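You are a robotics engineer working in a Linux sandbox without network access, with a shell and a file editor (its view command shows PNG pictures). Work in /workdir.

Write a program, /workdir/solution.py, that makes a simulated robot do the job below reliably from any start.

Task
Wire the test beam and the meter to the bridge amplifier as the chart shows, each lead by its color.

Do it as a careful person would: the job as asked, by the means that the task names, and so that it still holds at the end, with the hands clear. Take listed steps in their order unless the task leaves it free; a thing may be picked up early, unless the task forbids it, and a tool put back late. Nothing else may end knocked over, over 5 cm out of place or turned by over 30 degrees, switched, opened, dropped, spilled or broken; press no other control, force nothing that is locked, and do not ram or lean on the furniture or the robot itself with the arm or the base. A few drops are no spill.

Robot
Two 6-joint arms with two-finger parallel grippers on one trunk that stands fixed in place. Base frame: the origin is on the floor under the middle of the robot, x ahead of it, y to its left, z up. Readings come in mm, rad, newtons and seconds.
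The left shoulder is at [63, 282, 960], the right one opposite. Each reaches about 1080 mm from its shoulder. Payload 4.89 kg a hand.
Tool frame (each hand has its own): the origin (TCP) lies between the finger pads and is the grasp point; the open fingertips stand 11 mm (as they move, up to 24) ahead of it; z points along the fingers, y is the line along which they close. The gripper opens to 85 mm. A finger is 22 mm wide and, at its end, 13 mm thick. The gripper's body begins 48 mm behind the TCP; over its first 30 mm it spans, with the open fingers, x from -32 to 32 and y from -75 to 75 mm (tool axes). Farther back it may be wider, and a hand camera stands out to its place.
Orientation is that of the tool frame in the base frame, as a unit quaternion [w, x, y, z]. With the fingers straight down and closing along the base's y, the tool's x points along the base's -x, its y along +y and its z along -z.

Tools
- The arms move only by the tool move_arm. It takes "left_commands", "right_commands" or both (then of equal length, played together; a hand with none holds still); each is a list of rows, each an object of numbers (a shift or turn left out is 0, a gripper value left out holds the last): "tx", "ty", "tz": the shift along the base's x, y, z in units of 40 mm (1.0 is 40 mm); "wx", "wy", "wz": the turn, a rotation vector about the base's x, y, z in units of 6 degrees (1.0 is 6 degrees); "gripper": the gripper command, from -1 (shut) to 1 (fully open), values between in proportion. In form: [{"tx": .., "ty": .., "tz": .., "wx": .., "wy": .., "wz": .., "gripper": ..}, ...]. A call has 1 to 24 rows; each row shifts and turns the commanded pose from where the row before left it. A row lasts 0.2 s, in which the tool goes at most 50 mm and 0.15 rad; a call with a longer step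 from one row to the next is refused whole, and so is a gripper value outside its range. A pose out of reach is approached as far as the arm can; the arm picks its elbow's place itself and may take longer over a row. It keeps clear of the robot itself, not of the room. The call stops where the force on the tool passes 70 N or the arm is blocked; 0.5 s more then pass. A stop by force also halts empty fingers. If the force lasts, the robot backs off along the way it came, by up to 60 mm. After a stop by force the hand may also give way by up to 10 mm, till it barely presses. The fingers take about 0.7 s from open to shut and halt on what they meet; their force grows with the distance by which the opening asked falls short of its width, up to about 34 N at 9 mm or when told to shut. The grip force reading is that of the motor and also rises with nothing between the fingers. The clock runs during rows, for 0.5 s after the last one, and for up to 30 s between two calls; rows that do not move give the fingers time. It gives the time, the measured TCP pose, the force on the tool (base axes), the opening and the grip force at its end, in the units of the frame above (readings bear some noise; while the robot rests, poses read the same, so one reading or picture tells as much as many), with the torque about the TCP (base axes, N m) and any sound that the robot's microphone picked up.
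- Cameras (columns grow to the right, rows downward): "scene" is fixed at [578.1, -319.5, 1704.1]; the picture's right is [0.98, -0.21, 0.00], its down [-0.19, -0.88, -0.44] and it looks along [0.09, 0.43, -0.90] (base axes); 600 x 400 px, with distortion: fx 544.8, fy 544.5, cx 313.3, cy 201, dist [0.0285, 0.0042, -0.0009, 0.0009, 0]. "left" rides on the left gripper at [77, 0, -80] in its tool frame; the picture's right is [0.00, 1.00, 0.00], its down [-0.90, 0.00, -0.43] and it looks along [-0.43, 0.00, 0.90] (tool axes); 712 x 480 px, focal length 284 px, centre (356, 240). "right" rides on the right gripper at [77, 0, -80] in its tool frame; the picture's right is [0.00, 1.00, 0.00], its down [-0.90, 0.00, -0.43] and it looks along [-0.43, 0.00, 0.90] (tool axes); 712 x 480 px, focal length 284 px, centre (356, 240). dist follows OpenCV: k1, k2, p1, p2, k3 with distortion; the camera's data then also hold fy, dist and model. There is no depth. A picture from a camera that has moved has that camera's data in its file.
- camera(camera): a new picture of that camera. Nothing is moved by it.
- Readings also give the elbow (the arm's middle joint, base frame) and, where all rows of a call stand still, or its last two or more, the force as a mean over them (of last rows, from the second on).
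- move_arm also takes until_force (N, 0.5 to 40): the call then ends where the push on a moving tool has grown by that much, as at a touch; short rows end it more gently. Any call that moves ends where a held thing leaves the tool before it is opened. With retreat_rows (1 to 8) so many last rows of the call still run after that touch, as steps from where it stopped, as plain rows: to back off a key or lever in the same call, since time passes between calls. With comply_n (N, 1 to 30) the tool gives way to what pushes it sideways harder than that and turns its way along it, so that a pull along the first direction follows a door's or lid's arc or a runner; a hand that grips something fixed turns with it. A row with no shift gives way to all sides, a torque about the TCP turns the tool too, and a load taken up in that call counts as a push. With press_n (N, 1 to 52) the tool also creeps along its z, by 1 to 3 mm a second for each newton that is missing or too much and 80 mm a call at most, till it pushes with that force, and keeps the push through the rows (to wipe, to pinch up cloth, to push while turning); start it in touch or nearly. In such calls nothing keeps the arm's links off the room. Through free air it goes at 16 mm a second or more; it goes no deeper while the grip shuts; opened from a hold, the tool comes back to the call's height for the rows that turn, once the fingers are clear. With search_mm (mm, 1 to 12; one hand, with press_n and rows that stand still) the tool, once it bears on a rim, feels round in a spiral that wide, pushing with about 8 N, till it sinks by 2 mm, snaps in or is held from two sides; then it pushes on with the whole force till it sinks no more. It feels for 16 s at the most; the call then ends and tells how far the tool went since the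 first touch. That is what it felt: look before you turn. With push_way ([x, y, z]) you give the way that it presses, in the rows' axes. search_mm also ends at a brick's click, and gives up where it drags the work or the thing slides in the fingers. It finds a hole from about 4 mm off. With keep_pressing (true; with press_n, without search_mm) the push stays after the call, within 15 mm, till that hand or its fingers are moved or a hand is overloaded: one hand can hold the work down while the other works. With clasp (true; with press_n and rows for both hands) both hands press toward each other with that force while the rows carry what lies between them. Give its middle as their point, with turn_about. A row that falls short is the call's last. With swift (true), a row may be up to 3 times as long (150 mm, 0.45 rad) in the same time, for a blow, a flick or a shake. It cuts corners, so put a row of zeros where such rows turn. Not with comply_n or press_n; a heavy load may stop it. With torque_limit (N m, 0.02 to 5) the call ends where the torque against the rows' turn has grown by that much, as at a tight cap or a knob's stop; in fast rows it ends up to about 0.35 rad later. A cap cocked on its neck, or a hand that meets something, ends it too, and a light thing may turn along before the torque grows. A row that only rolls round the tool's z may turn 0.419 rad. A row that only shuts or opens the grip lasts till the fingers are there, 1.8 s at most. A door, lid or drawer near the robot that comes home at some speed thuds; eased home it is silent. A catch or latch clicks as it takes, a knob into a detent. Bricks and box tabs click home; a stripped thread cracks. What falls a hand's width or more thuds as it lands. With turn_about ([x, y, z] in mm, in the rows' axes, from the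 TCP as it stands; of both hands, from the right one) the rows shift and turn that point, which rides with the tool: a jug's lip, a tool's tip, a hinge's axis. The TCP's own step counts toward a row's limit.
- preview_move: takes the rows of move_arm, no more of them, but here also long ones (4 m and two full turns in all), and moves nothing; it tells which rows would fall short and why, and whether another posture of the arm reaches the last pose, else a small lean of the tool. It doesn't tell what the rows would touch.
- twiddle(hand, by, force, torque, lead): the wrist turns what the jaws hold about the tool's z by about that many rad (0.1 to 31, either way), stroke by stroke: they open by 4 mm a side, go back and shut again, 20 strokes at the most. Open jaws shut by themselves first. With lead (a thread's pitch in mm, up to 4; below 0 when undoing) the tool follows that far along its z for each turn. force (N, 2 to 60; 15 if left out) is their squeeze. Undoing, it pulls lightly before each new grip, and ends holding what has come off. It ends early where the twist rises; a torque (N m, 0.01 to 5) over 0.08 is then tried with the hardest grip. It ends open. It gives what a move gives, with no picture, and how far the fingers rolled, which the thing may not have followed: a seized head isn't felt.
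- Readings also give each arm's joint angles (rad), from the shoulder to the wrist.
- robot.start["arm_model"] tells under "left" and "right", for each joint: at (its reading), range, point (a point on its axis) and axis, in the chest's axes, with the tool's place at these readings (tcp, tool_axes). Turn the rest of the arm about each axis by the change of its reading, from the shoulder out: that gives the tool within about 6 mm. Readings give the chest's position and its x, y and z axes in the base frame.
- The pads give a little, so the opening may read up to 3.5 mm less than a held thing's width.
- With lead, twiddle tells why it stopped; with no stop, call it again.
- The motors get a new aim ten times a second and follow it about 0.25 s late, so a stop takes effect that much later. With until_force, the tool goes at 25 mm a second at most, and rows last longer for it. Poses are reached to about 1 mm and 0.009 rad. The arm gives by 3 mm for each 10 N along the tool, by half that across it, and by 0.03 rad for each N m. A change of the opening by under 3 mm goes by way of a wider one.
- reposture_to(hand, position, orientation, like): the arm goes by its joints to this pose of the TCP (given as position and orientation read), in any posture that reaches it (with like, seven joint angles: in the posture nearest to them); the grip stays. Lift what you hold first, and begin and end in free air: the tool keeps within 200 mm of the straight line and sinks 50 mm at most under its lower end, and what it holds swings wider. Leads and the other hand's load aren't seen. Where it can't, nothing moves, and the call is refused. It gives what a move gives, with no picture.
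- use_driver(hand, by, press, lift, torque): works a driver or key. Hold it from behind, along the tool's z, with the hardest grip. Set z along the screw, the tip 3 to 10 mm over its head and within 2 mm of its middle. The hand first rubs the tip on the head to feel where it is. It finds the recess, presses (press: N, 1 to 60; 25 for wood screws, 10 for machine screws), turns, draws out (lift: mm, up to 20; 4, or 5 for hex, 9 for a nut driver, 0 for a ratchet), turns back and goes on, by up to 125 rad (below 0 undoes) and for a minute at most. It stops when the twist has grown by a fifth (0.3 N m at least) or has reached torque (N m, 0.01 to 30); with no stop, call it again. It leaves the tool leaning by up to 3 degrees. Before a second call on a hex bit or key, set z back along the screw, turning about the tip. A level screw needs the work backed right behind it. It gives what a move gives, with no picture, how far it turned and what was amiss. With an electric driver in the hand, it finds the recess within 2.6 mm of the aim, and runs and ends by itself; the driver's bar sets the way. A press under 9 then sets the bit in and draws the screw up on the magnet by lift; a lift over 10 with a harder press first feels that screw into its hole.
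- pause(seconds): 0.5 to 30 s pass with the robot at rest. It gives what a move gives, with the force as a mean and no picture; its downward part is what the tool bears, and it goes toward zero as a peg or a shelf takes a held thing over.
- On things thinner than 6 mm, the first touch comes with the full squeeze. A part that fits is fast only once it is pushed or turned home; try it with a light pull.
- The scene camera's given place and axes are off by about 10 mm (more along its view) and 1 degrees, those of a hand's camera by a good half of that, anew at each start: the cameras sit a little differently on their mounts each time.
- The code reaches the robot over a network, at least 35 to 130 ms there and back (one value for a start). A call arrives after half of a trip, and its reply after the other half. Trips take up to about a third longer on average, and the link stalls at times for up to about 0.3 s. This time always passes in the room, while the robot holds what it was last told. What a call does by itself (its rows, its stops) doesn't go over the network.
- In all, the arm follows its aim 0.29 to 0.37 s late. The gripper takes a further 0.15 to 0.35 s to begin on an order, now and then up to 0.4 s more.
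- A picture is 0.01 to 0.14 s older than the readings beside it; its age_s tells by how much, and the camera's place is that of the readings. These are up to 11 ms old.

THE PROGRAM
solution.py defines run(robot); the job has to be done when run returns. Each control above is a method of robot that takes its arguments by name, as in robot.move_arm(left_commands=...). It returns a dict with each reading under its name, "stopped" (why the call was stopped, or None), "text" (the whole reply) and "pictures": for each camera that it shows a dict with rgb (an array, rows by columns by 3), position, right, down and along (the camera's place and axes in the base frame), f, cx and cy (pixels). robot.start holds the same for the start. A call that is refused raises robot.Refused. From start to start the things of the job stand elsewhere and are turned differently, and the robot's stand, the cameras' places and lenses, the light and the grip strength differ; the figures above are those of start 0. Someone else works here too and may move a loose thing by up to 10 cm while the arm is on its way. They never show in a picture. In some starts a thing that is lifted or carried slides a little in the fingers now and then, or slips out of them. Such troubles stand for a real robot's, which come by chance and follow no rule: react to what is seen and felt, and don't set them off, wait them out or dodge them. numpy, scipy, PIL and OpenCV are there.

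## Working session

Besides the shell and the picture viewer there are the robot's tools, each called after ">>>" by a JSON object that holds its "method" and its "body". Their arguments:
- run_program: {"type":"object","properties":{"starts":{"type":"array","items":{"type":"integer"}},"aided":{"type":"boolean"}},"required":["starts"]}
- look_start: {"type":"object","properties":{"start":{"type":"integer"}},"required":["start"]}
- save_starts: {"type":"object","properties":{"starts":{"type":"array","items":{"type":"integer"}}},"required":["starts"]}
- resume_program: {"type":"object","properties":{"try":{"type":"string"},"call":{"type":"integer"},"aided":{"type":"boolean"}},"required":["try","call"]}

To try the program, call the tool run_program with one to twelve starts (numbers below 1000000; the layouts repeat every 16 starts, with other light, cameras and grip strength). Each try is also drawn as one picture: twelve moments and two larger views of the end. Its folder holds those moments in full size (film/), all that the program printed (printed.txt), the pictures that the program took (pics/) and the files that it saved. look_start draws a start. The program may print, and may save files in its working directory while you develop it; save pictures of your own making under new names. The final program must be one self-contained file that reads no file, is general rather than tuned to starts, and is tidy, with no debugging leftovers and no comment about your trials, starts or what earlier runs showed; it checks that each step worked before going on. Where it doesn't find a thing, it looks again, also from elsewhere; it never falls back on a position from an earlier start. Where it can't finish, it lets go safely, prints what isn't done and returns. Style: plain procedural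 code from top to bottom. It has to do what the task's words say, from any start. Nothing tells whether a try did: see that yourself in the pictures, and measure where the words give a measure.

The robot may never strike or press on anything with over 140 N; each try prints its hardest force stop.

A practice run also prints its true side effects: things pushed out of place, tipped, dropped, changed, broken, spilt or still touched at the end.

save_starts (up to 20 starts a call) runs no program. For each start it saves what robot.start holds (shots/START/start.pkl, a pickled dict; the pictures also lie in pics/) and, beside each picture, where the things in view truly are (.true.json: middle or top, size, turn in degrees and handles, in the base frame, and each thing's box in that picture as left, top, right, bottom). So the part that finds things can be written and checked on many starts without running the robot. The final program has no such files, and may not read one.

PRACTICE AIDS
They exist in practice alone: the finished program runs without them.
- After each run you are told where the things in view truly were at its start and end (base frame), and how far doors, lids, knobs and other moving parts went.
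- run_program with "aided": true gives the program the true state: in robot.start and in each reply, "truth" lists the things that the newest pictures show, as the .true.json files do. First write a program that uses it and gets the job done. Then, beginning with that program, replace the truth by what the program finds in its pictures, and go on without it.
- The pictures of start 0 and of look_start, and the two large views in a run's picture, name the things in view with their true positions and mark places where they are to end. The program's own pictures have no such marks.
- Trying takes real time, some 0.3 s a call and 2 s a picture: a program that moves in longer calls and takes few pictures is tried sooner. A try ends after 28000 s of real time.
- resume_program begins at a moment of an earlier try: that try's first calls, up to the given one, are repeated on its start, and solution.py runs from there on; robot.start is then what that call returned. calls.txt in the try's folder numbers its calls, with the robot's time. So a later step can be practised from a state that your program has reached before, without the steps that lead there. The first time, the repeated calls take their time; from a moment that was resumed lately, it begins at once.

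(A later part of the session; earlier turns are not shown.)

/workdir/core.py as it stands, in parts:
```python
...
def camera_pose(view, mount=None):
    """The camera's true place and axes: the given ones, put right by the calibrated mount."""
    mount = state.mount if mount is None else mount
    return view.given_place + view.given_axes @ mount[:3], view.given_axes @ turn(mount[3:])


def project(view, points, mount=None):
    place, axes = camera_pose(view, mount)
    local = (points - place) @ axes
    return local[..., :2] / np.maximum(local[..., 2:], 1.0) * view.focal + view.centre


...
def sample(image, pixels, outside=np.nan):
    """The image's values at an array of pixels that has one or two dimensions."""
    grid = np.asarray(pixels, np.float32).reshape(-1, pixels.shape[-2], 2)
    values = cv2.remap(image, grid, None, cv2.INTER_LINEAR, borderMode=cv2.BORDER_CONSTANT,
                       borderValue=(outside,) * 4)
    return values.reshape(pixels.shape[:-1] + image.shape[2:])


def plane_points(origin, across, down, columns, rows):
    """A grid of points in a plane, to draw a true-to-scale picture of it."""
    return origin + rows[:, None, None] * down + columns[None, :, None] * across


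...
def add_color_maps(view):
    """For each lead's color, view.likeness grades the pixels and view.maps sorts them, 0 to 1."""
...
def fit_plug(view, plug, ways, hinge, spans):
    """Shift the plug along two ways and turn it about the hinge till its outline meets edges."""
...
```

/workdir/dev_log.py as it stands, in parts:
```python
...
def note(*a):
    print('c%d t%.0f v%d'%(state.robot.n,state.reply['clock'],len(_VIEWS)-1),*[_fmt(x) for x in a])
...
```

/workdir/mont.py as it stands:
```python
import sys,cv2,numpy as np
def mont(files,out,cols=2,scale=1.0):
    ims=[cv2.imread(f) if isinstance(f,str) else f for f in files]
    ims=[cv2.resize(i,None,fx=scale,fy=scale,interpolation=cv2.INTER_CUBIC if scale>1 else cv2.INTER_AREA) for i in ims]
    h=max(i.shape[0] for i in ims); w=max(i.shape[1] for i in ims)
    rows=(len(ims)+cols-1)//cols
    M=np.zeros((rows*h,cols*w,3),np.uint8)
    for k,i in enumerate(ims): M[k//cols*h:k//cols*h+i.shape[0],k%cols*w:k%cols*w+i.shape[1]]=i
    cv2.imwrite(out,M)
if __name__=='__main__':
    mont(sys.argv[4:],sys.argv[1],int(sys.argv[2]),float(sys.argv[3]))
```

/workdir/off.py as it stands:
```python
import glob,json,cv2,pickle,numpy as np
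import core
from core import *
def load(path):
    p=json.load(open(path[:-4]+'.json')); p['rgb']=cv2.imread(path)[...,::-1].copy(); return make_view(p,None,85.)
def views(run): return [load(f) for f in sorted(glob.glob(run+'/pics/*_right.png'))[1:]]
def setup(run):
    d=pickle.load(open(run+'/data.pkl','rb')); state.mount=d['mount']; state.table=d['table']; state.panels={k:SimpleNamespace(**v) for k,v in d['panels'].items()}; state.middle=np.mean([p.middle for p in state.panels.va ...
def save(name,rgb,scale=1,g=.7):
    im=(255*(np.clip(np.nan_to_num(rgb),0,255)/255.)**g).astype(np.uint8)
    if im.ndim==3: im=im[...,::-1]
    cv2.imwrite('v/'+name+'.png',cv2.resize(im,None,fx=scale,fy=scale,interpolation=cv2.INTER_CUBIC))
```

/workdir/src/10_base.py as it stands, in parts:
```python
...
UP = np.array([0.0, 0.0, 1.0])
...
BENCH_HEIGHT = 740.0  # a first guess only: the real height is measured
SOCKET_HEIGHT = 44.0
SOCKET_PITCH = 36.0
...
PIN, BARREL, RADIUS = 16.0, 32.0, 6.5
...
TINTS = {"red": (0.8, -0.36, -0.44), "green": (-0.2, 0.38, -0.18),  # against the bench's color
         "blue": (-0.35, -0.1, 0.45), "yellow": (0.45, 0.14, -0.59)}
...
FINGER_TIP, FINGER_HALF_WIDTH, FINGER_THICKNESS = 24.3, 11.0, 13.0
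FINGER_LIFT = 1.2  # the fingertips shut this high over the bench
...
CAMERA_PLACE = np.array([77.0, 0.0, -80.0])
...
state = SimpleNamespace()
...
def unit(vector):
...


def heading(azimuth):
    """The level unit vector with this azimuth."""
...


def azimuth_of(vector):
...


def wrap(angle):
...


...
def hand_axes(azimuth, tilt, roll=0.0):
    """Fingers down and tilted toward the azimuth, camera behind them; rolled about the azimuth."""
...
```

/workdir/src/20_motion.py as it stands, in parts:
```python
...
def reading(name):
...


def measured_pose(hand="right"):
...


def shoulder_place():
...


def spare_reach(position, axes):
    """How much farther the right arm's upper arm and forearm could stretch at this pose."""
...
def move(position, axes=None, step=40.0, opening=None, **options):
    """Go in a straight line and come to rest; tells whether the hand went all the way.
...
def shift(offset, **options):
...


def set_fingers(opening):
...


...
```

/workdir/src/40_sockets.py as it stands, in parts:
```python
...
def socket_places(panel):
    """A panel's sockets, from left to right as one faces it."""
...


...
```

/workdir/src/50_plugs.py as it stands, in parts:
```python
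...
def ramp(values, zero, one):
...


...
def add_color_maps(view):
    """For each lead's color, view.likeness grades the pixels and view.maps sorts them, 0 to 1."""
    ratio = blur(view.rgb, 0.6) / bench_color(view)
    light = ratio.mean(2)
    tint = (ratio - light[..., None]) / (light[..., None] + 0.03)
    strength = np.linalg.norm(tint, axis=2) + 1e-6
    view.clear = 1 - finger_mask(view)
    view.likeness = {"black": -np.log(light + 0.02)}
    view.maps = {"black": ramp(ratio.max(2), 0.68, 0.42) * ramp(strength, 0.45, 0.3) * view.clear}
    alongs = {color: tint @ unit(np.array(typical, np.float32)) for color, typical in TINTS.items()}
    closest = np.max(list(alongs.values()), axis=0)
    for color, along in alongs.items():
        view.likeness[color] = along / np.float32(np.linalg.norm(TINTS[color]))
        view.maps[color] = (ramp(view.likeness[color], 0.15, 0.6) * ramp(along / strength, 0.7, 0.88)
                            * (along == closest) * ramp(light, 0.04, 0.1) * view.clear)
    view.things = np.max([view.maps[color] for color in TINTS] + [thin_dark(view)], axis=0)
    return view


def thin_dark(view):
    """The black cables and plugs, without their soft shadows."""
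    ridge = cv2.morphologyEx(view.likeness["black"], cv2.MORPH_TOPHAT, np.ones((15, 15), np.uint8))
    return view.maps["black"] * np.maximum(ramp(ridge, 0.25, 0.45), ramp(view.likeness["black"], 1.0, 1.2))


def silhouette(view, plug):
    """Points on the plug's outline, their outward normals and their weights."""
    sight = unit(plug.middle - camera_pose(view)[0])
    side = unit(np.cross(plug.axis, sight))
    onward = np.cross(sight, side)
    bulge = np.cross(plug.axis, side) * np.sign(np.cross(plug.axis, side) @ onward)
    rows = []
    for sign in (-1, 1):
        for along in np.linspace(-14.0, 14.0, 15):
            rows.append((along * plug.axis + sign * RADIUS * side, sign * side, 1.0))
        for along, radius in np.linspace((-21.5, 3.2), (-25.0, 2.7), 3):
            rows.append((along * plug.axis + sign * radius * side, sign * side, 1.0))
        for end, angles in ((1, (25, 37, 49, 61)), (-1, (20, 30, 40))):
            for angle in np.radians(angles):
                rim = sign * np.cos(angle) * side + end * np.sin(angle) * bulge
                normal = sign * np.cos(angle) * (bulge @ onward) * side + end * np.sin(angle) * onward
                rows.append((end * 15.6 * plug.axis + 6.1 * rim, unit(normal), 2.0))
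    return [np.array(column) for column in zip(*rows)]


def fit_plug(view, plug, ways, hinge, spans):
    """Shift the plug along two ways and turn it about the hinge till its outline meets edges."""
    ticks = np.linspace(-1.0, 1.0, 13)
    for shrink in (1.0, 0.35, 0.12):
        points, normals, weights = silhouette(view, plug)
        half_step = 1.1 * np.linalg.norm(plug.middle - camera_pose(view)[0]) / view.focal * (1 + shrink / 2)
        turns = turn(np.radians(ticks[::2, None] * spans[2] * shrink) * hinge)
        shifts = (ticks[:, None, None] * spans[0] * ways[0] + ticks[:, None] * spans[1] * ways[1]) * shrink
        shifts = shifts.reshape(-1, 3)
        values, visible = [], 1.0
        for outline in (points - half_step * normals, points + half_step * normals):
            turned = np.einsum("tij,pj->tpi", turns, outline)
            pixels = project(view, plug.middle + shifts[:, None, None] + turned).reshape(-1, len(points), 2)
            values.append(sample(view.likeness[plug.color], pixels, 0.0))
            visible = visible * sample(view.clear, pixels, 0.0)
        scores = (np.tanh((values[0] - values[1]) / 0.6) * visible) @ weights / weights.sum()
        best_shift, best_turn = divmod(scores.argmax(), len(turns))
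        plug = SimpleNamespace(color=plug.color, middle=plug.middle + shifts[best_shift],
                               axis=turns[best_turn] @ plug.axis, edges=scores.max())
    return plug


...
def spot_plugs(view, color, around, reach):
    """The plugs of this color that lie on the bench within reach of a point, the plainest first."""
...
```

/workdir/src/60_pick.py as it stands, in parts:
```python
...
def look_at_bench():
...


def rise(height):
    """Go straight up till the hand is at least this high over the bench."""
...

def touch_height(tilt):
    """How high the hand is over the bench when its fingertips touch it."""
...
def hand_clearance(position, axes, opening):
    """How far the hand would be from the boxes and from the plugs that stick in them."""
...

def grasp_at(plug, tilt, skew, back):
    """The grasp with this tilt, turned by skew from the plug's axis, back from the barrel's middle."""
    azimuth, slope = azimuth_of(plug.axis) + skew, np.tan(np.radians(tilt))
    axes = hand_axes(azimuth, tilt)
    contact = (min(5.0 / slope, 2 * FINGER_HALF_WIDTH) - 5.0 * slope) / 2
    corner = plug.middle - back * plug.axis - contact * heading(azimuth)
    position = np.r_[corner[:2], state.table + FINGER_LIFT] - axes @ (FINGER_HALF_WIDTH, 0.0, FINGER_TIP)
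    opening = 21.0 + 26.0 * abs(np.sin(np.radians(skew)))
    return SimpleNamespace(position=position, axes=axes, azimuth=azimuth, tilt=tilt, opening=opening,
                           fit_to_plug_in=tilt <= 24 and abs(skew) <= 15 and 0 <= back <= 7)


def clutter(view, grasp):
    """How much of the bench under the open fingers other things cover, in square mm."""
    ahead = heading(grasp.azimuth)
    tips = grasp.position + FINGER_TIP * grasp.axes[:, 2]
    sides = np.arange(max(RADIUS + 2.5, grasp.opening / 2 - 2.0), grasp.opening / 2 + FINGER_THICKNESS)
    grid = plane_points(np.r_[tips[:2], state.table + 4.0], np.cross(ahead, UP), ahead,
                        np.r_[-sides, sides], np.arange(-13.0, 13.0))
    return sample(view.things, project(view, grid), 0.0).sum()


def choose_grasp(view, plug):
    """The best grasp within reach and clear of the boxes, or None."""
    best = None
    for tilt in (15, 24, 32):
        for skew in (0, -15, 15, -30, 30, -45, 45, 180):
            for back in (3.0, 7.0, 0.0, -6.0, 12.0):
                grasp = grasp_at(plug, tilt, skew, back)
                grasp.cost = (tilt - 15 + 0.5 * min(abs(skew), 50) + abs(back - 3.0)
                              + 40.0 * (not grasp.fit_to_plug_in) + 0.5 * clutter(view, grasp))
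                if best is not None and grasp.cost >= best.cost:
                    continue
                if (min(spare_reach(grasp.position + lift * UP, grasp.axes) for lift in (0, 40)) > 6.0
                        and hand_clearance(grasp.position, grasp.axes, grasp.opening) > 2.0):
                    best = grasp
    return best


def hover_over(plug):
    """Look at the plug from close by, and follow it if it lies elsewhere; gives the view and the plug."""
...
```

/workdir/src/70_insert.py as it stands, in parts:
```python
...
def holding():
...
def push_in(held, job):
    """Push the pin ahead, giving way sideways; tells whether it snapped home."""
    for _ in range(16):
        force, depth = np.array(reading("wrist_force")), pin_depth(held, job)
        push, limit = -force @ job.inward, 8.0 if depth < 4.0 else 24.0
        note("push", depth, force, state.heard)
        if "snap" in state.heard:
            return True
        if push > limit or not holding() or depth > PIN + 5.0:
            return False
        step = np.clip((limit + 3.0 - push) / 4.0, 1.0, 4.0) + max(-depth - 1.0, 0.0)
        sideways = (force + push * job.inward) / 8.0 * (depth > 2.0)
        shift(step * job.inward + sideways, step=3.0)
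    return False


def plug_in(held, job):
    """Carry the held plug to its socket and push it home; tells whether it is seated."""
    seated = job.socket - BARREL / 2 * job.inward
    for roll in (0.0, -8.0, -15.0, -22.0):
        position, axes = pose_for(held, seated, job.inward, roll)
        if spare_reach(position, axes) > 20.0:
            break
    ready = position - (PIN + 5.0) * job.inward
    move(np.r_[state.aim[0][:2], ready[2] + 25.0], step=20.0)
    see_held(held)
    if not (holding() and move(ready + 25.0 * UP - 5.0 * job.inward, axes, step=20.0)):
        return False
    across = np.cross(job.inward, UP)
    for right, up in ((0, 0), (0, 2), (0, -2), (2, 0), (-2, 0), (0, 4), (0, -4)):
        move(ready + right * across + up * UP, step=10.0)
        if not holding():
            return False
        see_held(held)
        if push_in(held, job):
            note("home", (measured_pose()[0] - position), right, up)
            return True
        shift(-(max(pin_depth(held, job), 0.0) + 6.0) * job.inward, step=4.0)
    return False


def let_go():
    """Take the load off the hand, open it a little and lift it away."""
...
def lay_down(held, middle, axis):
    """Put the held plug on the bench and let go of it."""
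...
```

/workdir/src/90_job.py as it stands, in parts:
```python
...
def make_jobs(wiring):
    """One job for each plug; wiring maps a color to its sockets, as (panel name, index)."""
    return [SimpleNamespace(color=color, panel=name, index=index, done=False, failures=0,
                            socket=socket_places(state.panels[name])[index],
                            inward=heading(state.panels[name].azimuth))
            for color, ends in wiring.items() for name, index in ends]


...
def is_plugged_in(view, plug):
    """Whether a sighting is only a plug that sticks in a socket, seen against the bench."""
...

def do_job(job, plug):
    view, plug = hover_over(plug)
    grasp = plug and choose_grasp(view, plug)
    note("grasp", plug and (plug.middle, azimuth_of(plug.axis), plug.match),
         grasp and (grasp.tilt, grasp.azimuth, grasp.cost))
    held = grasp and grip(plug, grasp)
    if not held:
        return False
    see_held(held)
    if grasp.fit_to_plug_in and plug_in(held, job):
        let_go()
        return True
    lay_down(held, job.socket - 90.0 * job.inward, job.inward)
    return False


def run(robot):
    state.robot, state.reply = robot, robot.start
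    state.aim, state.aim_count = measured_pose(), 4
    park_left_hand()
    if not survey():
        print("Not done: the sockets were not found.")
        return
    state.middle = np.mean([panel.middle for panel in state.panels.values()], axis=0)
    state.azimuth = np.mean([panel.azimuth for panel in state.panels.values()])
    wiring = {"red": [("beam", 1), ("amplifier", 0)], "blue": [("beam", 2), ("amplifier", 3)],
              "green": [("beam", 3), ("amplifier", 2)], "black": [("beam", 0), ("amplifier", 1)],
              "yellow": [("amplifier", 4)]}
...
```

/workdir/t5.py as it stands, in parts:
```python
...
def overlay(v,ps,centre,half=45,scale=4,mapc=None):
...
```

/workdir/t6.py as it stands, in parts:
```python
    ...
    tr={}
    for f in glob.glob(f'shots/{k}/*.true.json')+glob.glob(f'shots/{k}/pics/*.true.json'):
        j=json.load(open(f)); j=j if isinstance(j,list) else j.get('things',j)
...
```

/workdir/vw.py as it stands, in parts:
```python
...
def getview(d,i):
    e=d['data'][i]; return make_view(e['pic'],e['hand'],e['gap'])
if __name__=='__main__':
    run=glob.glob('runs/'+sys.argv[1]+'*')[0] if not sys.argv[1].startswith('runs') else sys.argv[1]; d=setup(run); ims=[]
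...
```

View /workdir/v/m.png

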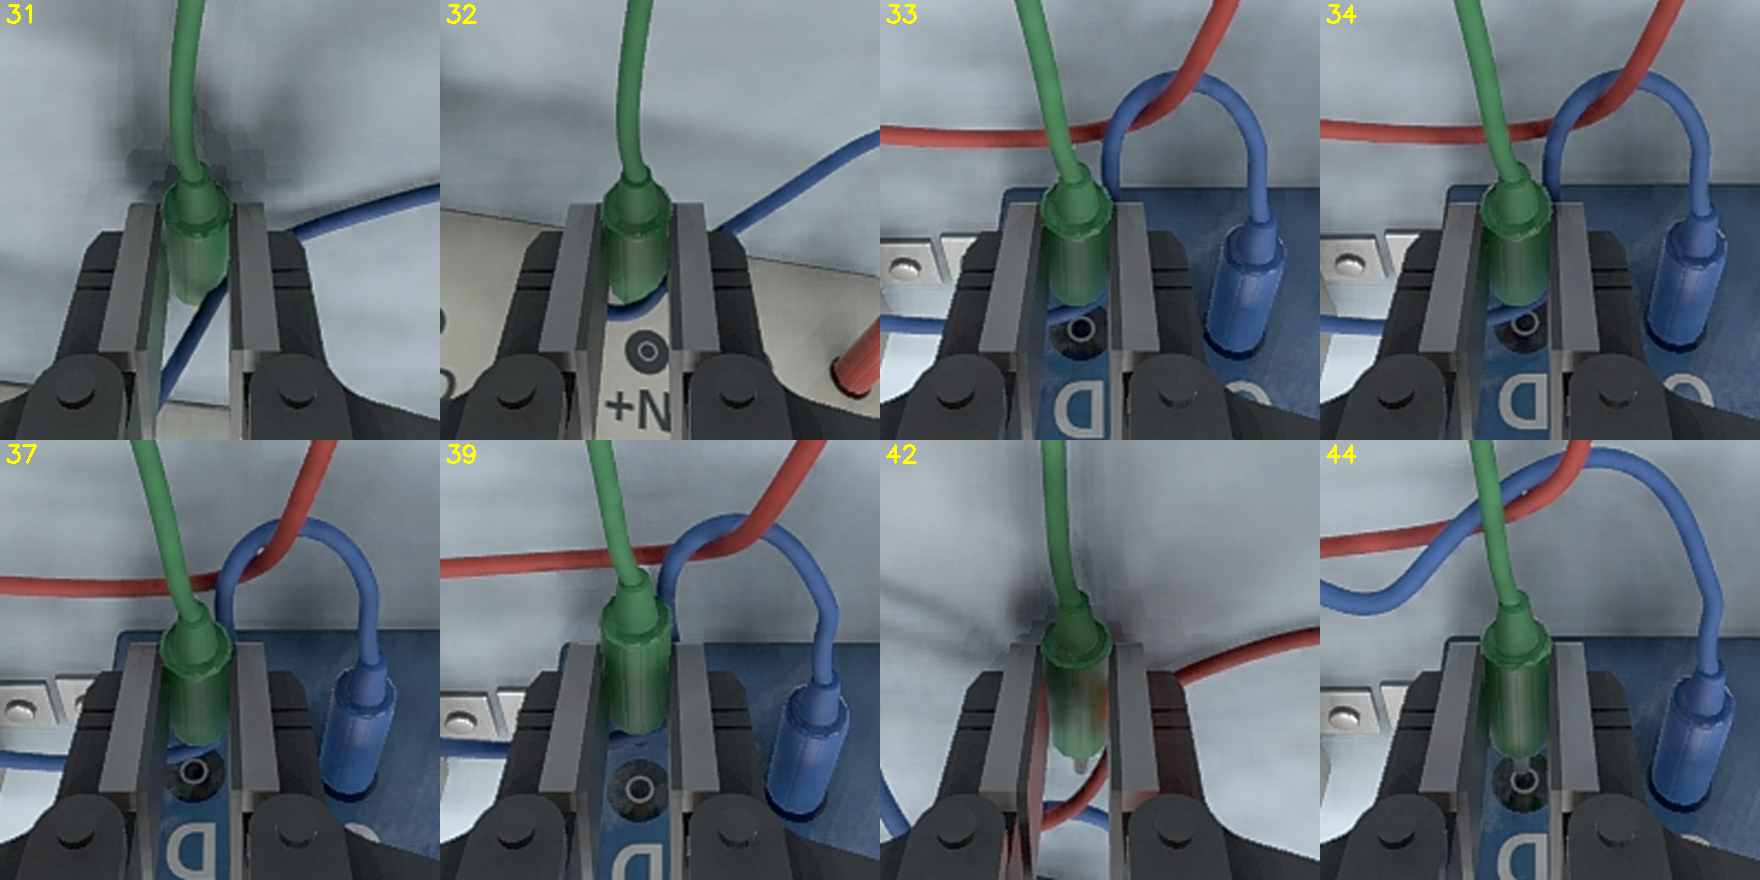

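```bash
cd /workdir && cat > t7.py <<'EOF'
from off import *
from vw import getview
from t5 import overlay
from mont import mont
import sys,re
def true_held(e,v):
    pos,axes=v.hand; tip=pos+axes@[-2,0,22]
    pl=[t for t in e['truth'] if 'plug' in t['name']]
    if not pl: return None
    t=min(pl,key=lambda t:np.linalg.norm(t['centre']-tip))
    if np.linalg.norm(t['centre']-tip)>22: return None
    a=heading(90+t['yaw']); a*=np.sign(a@-axes[:,0])
    return t,a
if __name__=='__main__':
    d=setup(glob.glob('runs/'+sys.argv[1]+'*')[0]); ims=[]
    for i,e in enumerate(d['data']):
        if not 11<e['gap']<15: continue
        v=add_color_maps(getview(d,i)); r=true_held(e,v)
        if not r: print(i,'none'); continue
        t,a=r; pos,axes=v.hand; col=t['name'].split()[0]
        g=SimpleNamespace(color=col,middle=pos+axes@[-2,0,22],axis=axes@[-.966,0,.259])
        sight=unit(g.middle-camera_pose(v)[0]); w=np.cross(sight,axes[:,1]); w*=np.sign(w@g.axis)
        p=fit_plug(v,g,(w,axes[:,1]),axes[:,1],(7,1.5,20))
        tm=np.array(t['centre'])-8*a
        print(i,col,'shift %.1f lat %.1f pitch %.1f edges %.2f'%((p.middle-g.middle)@w,(p.middle-g.middle)@axes[:,1],np.degrees(np.arcsin(p.axis[2])),p.edges),'| true shift %.1f up %.1f tilt'%((tm-g.middle)@w,tm[2]-g.middle[2]),t['tilt'])
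        im=overlay(v,[p],g.middle,55,3); cv2.putText(im,str(i),(5,60),0,.8,(255,255,255),2); ims.append(im)
    mont(ims[::2][:18],'v/m.png',6)
EOF
python3 t7.py 009_start2
```

```text
11 red shift -0.6 lat -0.5 pitch -1.1 edges 0.37 | true shift 0.0 up 0.7 tilt 90
12 red shift -0.0 lat -0.6 pitch -1.1 edges 0.38 | true shift 0.1 up 0.4 tilt 90
13 red shift -0.4 lat -0.4 pitch -0.9 edges 0.32 | true shift -0.1 up 0.2 tilt 90
16 red shift -0.5 lat -0.5 pitch -1.4 edges 0.36 | true shift 0.1 up 0.1 tilt 90
17 red shift -0.6 lat -1.3 pitch -0.6 edges 0.43 | true shift 0.4 up 0.7 tilt 90
18 red shift 0.0 lat -0.5 pitch -0.6 edges 0.37 | true shift 0.5 up 0.9 tilt 90
21 blue shift -0.6 lat -0.6 pitch -0.7 edges 0.40 | true shift 0.1 up 0.6 tilt 90
22 blue shift -0.5 lat -0.4 pitch -1.5 edges 0.38 | true shift 0.4 up 0.6 tilt 90
23 blue shift 0.4 lat -1.4 pitch 10.9 edges 0.34 | true shift 0.0 up 0.2 tilt 90
26 blue shift -0.8 lat -0.1 pitch -0.3 edges 0.39 | true shift -0.0 up 1.0 tilt 90
27 blue shift -0.9 lat 0.0 pitch -0.3 edges 0.41 | true shift -0.3 up 0.2 tilt 90
28 blue shift -1.0 lat -0.2 pitch -0.1 edges 0.38 | true shift -0.0 up 0.9 tilt 90
31 green shift -3.5 lat -1.3 pitch -10.6 edges 0.43 | true shift -3.3 up -3.1 tilt 81
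32 green shift -3.1 lat -1.2 pitch -9.8 edges 0.45 | true shift -2.9 up -2.6 tilt 81
33 green shift -2.7 lat -0.2 pitch -7.6 edges 0.34 | true shift -3.1 up -2.7 tilt 81
34 green shift -2.5 lat -1.3 pitch -6.1 edges 0.47 | true shift -3.1 up -2.8 tilt 81
35 green shift -2.5 lat -0.2 pitch -7.6 edges 0.34 | true shift -2.7 up -2.6 tilt 81
36 green shift -2.5 lat -0.0 pitch -7.7 edges 0.32 | true shift -3.0 up -2.7 tilt 81
37 green shift -2.5 lat -0.2 pitch -7.6 edges 0.36 | true shift -2.9 up -2.7 tilt 81
38 green shift -2.5 lat -1.4 pitch -6.3 edges 0.41 | true shift -2.7 up -2.3 tilt 81
39 green shift -6.0 lat -0.2 pitch -1.2 edges 0.47 | true shift -5.9 up -2.3 tilt 86
42 green shift -1.8 lat -0.9 pitch -1.7 edges 0.39 | true shift -1.0 up -0.7 tilt 90
43 green shift -1.3 lat -0.5 pitch -1.6 edges 0.39 | true shift -1.4 up -1.2 tilt 90
44 green shift -1.3 lat -0.5 pitch -2.5 edges 0.38 | true shift -1.1 up -1.0 tilt 90
47 green shift 0.6 lat 1.6 pitch 2.3 edges 0.35 | true shift 1.3 up -0.7 tilt 90
48 green shift 1.3 lat 0.8 pitch -4.0 edges 0.29 | true shift 0.9 up -0.6 tilt 90
49 green shift 0.5 lat -1.4 pitch -1.5 edges 0.40 | true shift 1.8 up 0.1 tilt 90
50 green shift 0.8 lat -1.4 pitch -2.3 edges 0.40 | true shift 1.7 up 0.1 tilt 90
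53 black shift -0.1 lat 0.1 pitch -1.5 edges 0.37 | true shift 0.4 up 0.4 tilt 90
54 black shift -0.8 lat -0.3 pitch -1.5 edges 0.32 | true shift 0.2 up -0.1 tilt 90
55 black shift -1.2 lat -0.3 pitch -1.5 edges 0.40 | true shift -0.6 up -0.9 tilt 91
56 black shift -0.9 lat -0.3 pitch -1.3 edges 0.37 | true shift -0.7 up -1.2 tilt 91
59 black shift -0.6 lat -0.6 pitch -0.9 edges 0.42 | true shift 0.0 up -0.3 tilt 90
60 black shift -0.9 lat -1.3 pitch -0.8 edges 0.49 | true shift 0.4 up 0.0 tilt 90
61 black shift -0.1 lat -0.5 pitch -1.8 edges 0.33 | true shift 0.5 up -0.0 tilt 90
64 yellow shift -0.0 lat -0.7 pitch 0.2 edges 0.30 | true shift 0.8 up 1.3 tilt 90
65 yellow shift 0.4 lat -0.0 pitch -0.6 edges 0.31 | true shift 0.2 up 0.6 tilt 90
66 yellow shift -0.4 lat -1.4 pitch 1.5 edges 0.39 | true shift 0.5 up 0.7 tilt 90
67 yellow shift 0.4 lat -0.5 pitch 1.9 edges 0.32 | true shift 0.7 up 1.0 tilt 90
```

View /workdir/v/m.png

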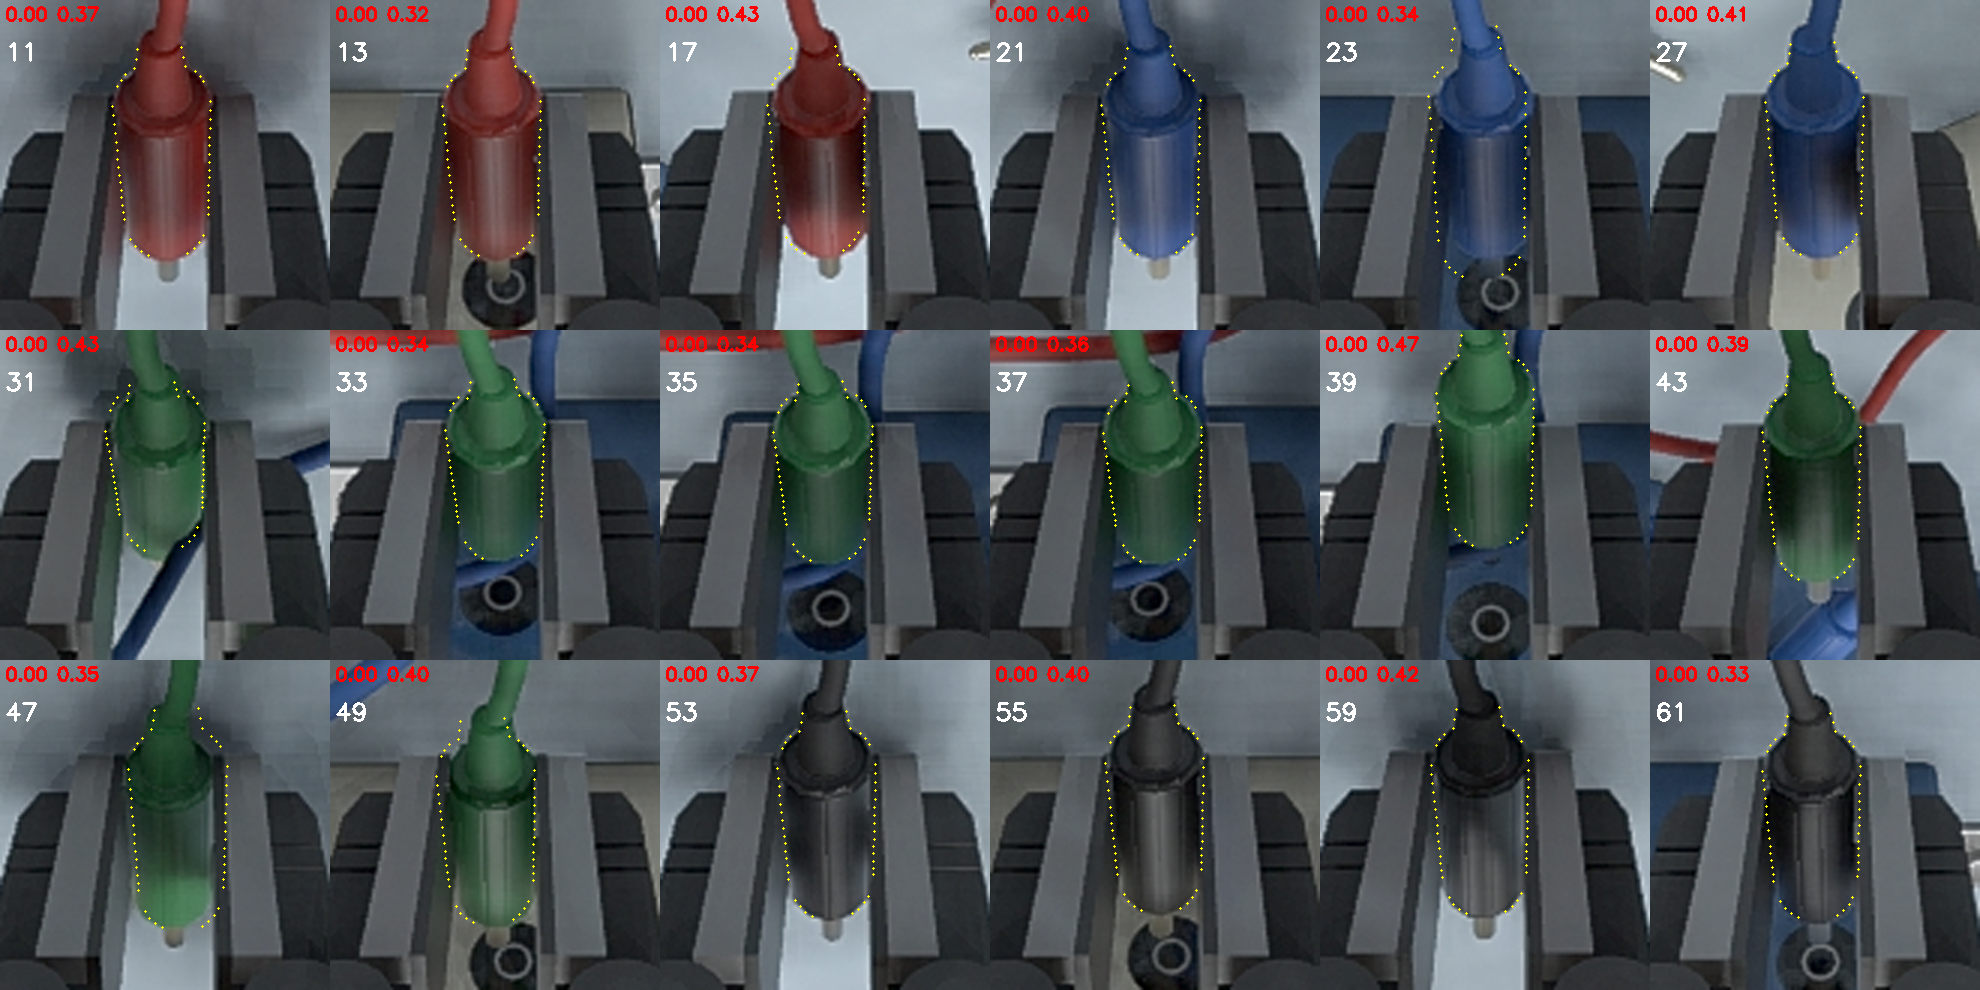

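```bash
cd /workdir && cat > t8.py <<'EOF'
from off import *
import itertools
BM={}
W={'red':(-18,151),'blue':(18,259),'green':(54,223),'black':(-54,187)}
def loop(a,b):
    t=np.linspace(0,np.pi,60); h=(b-a)/2
    for d in np.arange(30,150):
        p=np.c_[a+h-h*np.cos(t),44+d*np.sin(t)]
        if np.linalg.norm(np.diff(p,axis=0),axis=1).sum()>300: break
    return p
L={c:loop(*w) for c,w in W.items()}
img=np.full((4*330,4*450,3),255,np.uint8); COL=dict(red=(0,0,220),blue=(220,60,0),green=(0,160,0),black=(0,0,0),yellow=(0,190,220))
for k in range(16):
    tr={}
    for f in glob.glob(f'shots/{k}/*.true.json')+glob.glob(f'shots/{k}/pics/*.true.json'):
        j=json.load(open(f)); j=j if isinstance(j,list) else j.get('things',j)
        for t in j: tr[(t['name'],tuple(t.get('centre',[])))]=t
    y=[t for t in tr.values() if t['name']=='yellow lead'][0]['corners'][0]; bm,py=y[0]-415,y[1]+9
    o=np.array([k%4*450+130,k//4*330+60]); P=lambda q:tuple(int(x) for x in o+np.array(q)*.58*np.array([1,1.]))
    cv2.putText(img,'%d (%d,%d)'%(k,bm,py),P((-100,-30)),0,.6,(0,0,0),1); cv2.line(img,P((-80,0)),P((480,0)),(0,0,0),1); cv2.line(img,P((-200,py+250)),P((480,py+250)),(150,150,150),1)
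    for c,p in L.items(): cv2.polylines(img,[np.int32([P(q) for q in p])],False,COL[c],1,cv2.LINE_AA)
    for t in tr.values():
        if 'plug' in t['name']:
            a=heading(90+((t['yaw']+90)%180-90)); f=lambda s:P((t['centre'][0]+s*a[0]-bm,py-t['centre'][1]-s*a[1]))
            cv2.line(img,f(-20),f(5),COL[t['name'].split()[0]],7); cv2.line(img,f(-40),f(24),COL[t['name'].split()[0]],2)
cv2.imwrite('v/m.png',img)
EOF
python3 t8.py
```

```text
(no output)
```

View /workdir/v/m.png

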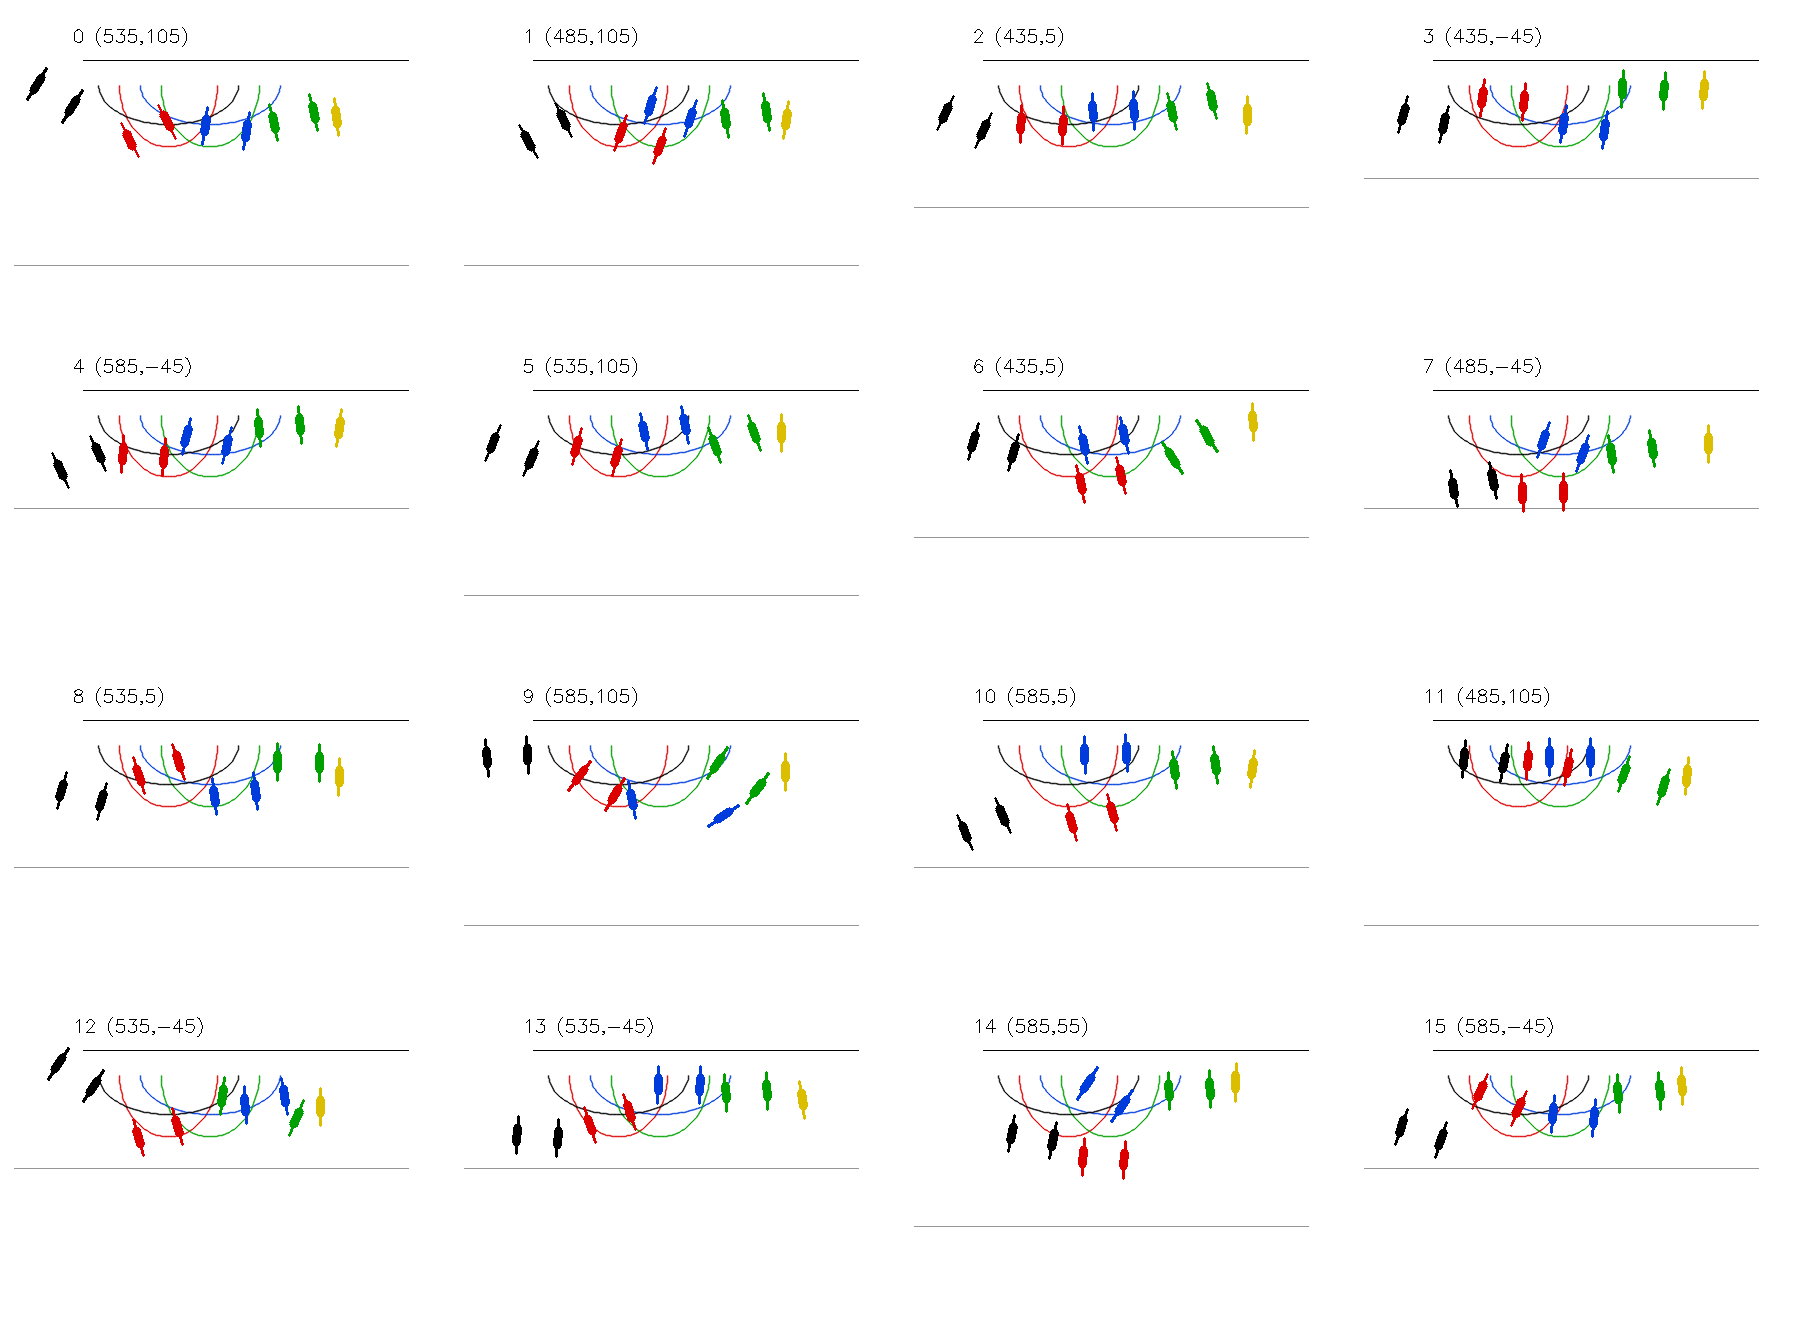

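```bash
cd /workdir && python3 - <<'EOF'
p='/workdir/src/50_plugs.py'; s=open(p).read()
s=s.replace('''def silhouette(view, plug):
    """Points on the plug's outline, their outward normals and their weights."""''','''def silhouette(view, plug, gripped=False):
    """Points on the plug's outline, their outward normals and their weights."""''')
s=s.replace("for along in np.linspace(-14.0, 14.0, 15):\n            rows","for along in [] if gripped else np.linspace(-14.0, 14.0, 15):\n            rows")
s=s.replace("def fit_plug(view, plug, ways, hinge, spans):","def fit_plug(view, plug, ways, hinge, spans, gripped=False):")
s=s.replace("points, normals, weights = silhouette(view, plug)","points, normals, weights = silhouette(view, plug, gripped)")
s=s.replace("for end, angles in ((1, (25, 37, 49, 61)), (-1, (20, 30, 40))):","for end, angles in ((1, (35, 45, 55, 65)), (-1, (20, 30, 40))):")
s=s.replace('''    view.things = np.max([view.maps[color] for color in TINTS] + [thin_dark(view)], axis=0)
    return view


def thin_dark(view):
    """The black cables and plugs, without their soft shadows."""
    ridge = cv2.morphologyEx(view.likeness["black"], cv2.MORPH_TOPHAT, np.ones((15, 15), np.uint8))
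    return view.maps["black"] * np.maximum(ramp(ridge, 0.25, 0.45), ramp(view.likeness["black"], 1.0, 1.2))
''','''    return view


def other_leads(view, color):
    """A map of all leads but this one; soft shadows do not count as the black lead."""
    ridge = cv2.morphologyEx(view.likeness["black"], cv2.MORPH_TOPHAT, np.ones((13, 13), np.uint8))
    return np.max([share * ramp(ridge, 0.3, 0.5) if other == "black" else share
                   for other, share in view.maps.items() if other != color], axis=0)
''')
open(p,'w').write(s)
p='/workdir/src/10_base.py'; s=open(p).read()
s=s.replace("SOCKET_HEIGHT = 44.0","DISC_HEIGHT, HOLE_HEIGHT = 44.0, 45.1  # of a socket's dark disc and of its hole, over the bench\nCABLE_LENGTH = 300.0")
open(p,'w').write(s)
p='/workdir/src/40_sockets.py'; s=open(p).read()
s=s.replace("SOCKET_HEIGHT","DISC_HEIGHT")
open(p,'w').write(s)

p='/workdir/src/60_pick.py'; s=open(p).read()
s=s[:s.index("def grasp_at")]+'''def grasp_at(plug, tilt, skew, back):
    """The grasp with this tilt, turned by skew from the plug's axis, back from the barrel's middle."""
    azimuth, slope = azimuth_of(plug.axis) + skew, np.tan(np.radians(tilt))
    axes = hand_axes(azimuth, tilt)
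    contact = (min(5.0 / slope, 2 * FINGER_HALF_WIDTH) - 5.0 * slope) / 2
    corner = plug.middle - back * plug.axis - contact * heading(azimuth) - (RADIUS - FINGER_LIFT) * UP
    return SimpleNamespace(position=corner - axes @ (FINGER_HALF_WIDTH, 0.0, FINGER_TIP), axes=axes,
                           azimuth=azimuth, tilt=tilt, opening=21.0 + 26.0 * abs(np.sin(np.radians(skew))),
                           fit_to_plug_in=tilt <= 24 and abs(skew) <= 15)


def clutter(view, leads, middle, ahead, half_length, half_width):
    """How many square mm of this patch of bench have a lead on or above them, as far as one can tell."""
    grid = plane_points(np.r_[middle[:2], state.table], np.cross(ahead, UP), ahead,
                        np.arange(-half_width, half_width, 2.0), np.arange(-half_length, half_length, 2.0))
    layers = [sample(leads, project(view, grid + height * UP), 0.0) for height in (3, 12, 21, 30, 39)]
    return 4.0 * (np.max(layers, axis=0) > 0.5).sum()


def is_free(position, axes, opening):
    return (min(spare_reach(position + lift * UP, axes) for lift in (0.0, 40.0)) > 6.0
            and hand_clearance(position, axes, opening) > 2.0)


def choose_grasp(view, plug):
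    """The best grasp within reach and clear of the boxes, or None.

    Where cables hang over the plug, the fingers come down farther back and slide in by run_up,
    pushing them ahead; the plug is then drawn out by pull_out before it is lifted.
    """
    grasps = [grasp_at(plug, tilt, skew, 3.0) for tilt, skew in (
        (15, 0), (24, 0), (15, -15), (15, 15), (24, -15), (24, 15), (15, -30), (15, 30), (24, -30), (24, 30),
        (32, -30), (32, 30), (15, 180), (30, 180), (32, -45), (32, 45), (32, -60), (32, 60))]
    grasp = next((each for each in grasps if within_wrist_range(each.azimuth)
                  and is_free(each.position, each.axes, each.opening)), None)
    if grasp is None:
        return None
    leads, ahead = other_leads(view, plug.color), heading(grasp.azimuth)
    fingers = grasp.position + (FINGER_TIP - 4.0) * grasp.axes[:, 2]
    half_width = grasp.opening / 2 + FINGER_THICKNESS + 1.0
    run_ups = [run_up for run_up in np.arange(0.0, 75.0, 5.0)
               if is_free(grasp.position - run_up * ahead, grasp.axes, grasp.opening)] or [0.0]
    grasp.run_up = min(run_ups, key=lambda run_up: 0.6 * run_up + clutter(
        view, leads, fingers - run_up * ahead, ahead, 17.0, half_width))
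    pin_covered = clutter(view, leads, plug.middle + 22.0 * plug.axis, plug.axis, 14.0, 8.0) > 10.0
    grasp.pull_out = grasp.run_up + 26.0 if grasp.run_up > 0 or pin_covered else 0.0
    return grasp


def within_wrist_range(azimuth):
    return abs(wrap(azimuth - state.azimuth + 50.0)) < 155.0


def hover_over(plug):
    """Look straight down on the plug, and follow it if it lies elsewhere; gives the view and the plug."""
    for _ in range(4):
        axes = hand_axes(state.azimuth, 0.0)
        position = np.r_[plug.middle[:2], state.table + 225.0] - axes @ CAMERA_PLACE - 15.0 * heading(state.azimuth)
        while spare_reach(position, axes) < 10.0:
            position = position - 10.0 * unit(position - shoulder_place()) * (1, 1, 0)
        rise(140.0)
        move(position, axes, opening=85.0)
        view = look_at_bench()
        near = [each for each in spot_plugs(view, plug.color, plug.middle, 30.0) if not is_plugged_in(view, each)]
        if not near:
            break
        last, plug = plug, min(near, key=lambda each: np.linalg.norm(each.middle - plug.middle))
        if np.linalg.norm(plug.middle - last.middle) < 12.0:
            return view, plug
    return view, None


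def see_height(view_above, plug):
    """A second, slanting look tells whether the plug is still there and how high it lies."""
    view, side = look_at_bench(), np.cross(plug.axis, UP)
    sight = unit(camera_pose(view_above)[0] - plug.middle)
    fits = [fit_plug(view, SimpleNamespace(color=plug.color, middle=plug.middle + height * sight, axis=plug.axis),
                     (sight, side), side, (8.0, 3.0, 15.0)) for height in (2.0, 14.0, 26.0, 38.0)]
    return max(fits, key=lambda fit: fit.edges)


def touch_down(lowest):
    """Sink till the hand bears on something; gives its height there, or None."""
    move(np.r_[state.aim[0][:2], lowest], step=2.0, until_force=3.0)
    for _ in range(4):
        if reading("wrist_force")[2] > 2.0:
            return reading("position")[2]
        shift(-1.2 * UP)
    return None


def grip(plug, grasp):
    """Shut the fingers on the plug; gives its place in the tool frame, or None."""
    ahead = heading(grasp.azimuth)
    landing = grasp.position - grasp.run_up * ahead
    move(np.r_[landing[:2], state.aim[0][2]])
    if not (move(landing + 18.0 * UP, step=20.0) and move(landing + 5.0 * UP, step=4.0, until_force=4.0)):
        return None
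    if grasp.run_up > 0 and not move(grasp.position + 5.0 * UP, step=5.0, until_force=5.0):
        return None
    touch = touch_down(grasp.position[2] - FINGER_LIFT - 1.5)
    bench = None if touch is None else touch - touch_height(grasp.tilt)
    note("touch", None if bench is None else bench - state.table)
    if bench is None or bench - state.table > 6.0:
        return None
    move(np.r_[grasp.position[:2], touch + FINGER_LIFT])
    if not 2 * RADIUS - 1.5 < set_fingers(0.0) < 2 * RADIUS + 1.5:
        note("gap", reading("finger_gap"))
        return None
    position, axes = measured_pose()
    ahead = ahead * np.sign(ahead @ plug.axis)
    height = (bench if abs(bench - state.table) < 1.5 else state.table) + RADIUS
    middle = (np.r_[plug.middle[:2], height] - position) @ axes
    return SimpleNamespace(color=plug.color, middle=middle * (1, 0, 1), axis=ahead @ axes * (1, 0, 1))


def see_held(held):
    """How far the held plug shows shifted in the fingers (mm across the line of sight), and tipped."""
    view = look_at_bench()
    position, axes = view.hand
    guess = SimpleNamespace(color=held.color, middle=position + axes @ held.middle, axis=axes @ held.axis)
    way = unit(np.cross(axes[:, 1], guess.middle - camera_pose(view)[0]))
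    way *= np.sign(way @ guess.axis)
    plug = fit_plug(view, guess, (way, axes[:, 1]), axes[:, 1], (7.0, 1.5, 20.0), gripped=True)
    seen = SimpleNamespace(shift=(plug.middle - guess.middle) @ way, edges=plug.edges,
                           side=(plug.middle - guess.middle) @ axes[:, 1],
                           tip=np.degrees(np.arcsin(np.cross(plug.axis, guess.axis) @ axes[:, 1])))
    note("seen", seen.shift, "side", seen.side, "tip", seen.tip, "edges", seen.edges, held.middle)
    return seen
'''
open(p,'w').write(s)

p='/workdir/src/70_insert.py'; s=open(p).read()
s=s.replace('''    move(np.r_[state.aim[0][:2], ready[2] + 25.0], step=20.0)
    see_held(held)
''','''    move(np.r_[state.aim[0][:2], ready[2] + 25.0], step=20.0)
    if not holding():
        return False
    see_held(held)
''')
s=s.replace("(0, 0), (0, 2), (0, -2), (2, 0), (-2, 0), (0, 4), (0, -4)","(0, 0), (0, 1.5), (0, -1.5), (1.5, 0), (-1.5, 0)")
s=s.replace('''        note("push", depth, force, state.heard)
        if "snap" in state.heard:
            return True
        if push > limit or not holding() or depth > PIN + 5.0:
            return False
''','''        if "snap" in state.heard:
            note("snap", depth, force)
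            return True
        if push > limit or not holding() or depth > PIN + 3.0:
            note("miss", depth, force)
            return False
''')
s=s.replace('''8.0 if depth < 4.0 else 24.0''','''8.0 if depth < 4.0 else 20.0''')
open(p,'w').write(s)

p='/workdir/src/90_job.py'; s=open(p).read()
s=s.replace("socket=socket_places(state.panels[name])[index],","socket=socket_places(state.panels[name])[index] + (HOLE_HEIGHT - DISC_HEIGHT) * UP,")
old=s[s.index("def do_job"):s.index("def run")]
new='''def do_job(job, plug):
    view, plug = hover_over(plug)
    grasp = plug and choose_grasp(view, plug)
    note("grasp", plug and (plug.middle, azimuth_of(plug.axis), plug.match),
         grasp and (grasp.tilt, grasp.azimuth, "run_up", grasp.run_up, grasp.pull_out))
    if not grasp:
        return False
    move(grasp.position + 75.0 * UP, grasp.axes, opening=grasp.opening)
    raised = see_height(view, plug)
    note("height", raised.middle - plug.middle, np.degrees(raised.axis[2]), raised.edges)
    held = grip(plug, grasp)
    if not held:
        set_fingers(grasp.opening)
        shift(-grasp.run_up * heading(grasp.azimuth) + 5.0 * UP, step=5.0, until_force=5.0)
        return False
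    see_held(held)
    if grasp.pull_out:
        shift(4.0 * UP)
        shift(-grasp.pull_out * heading(grasp.azimuth), step=5.0, until_force=5.0)
    if grasp.fit_to_plug_in and plug_in(held, job):
        let_go()
        return True
    lay_down(held, job.socket - 110.0 * job.inward, job.inward)
    return False


'''
s=s.replace(old,new)
open(p,'w').write(s)
EOF
python3 build.py dev_log.py && python3 -c "import solution"
```

```text
(no output)
```

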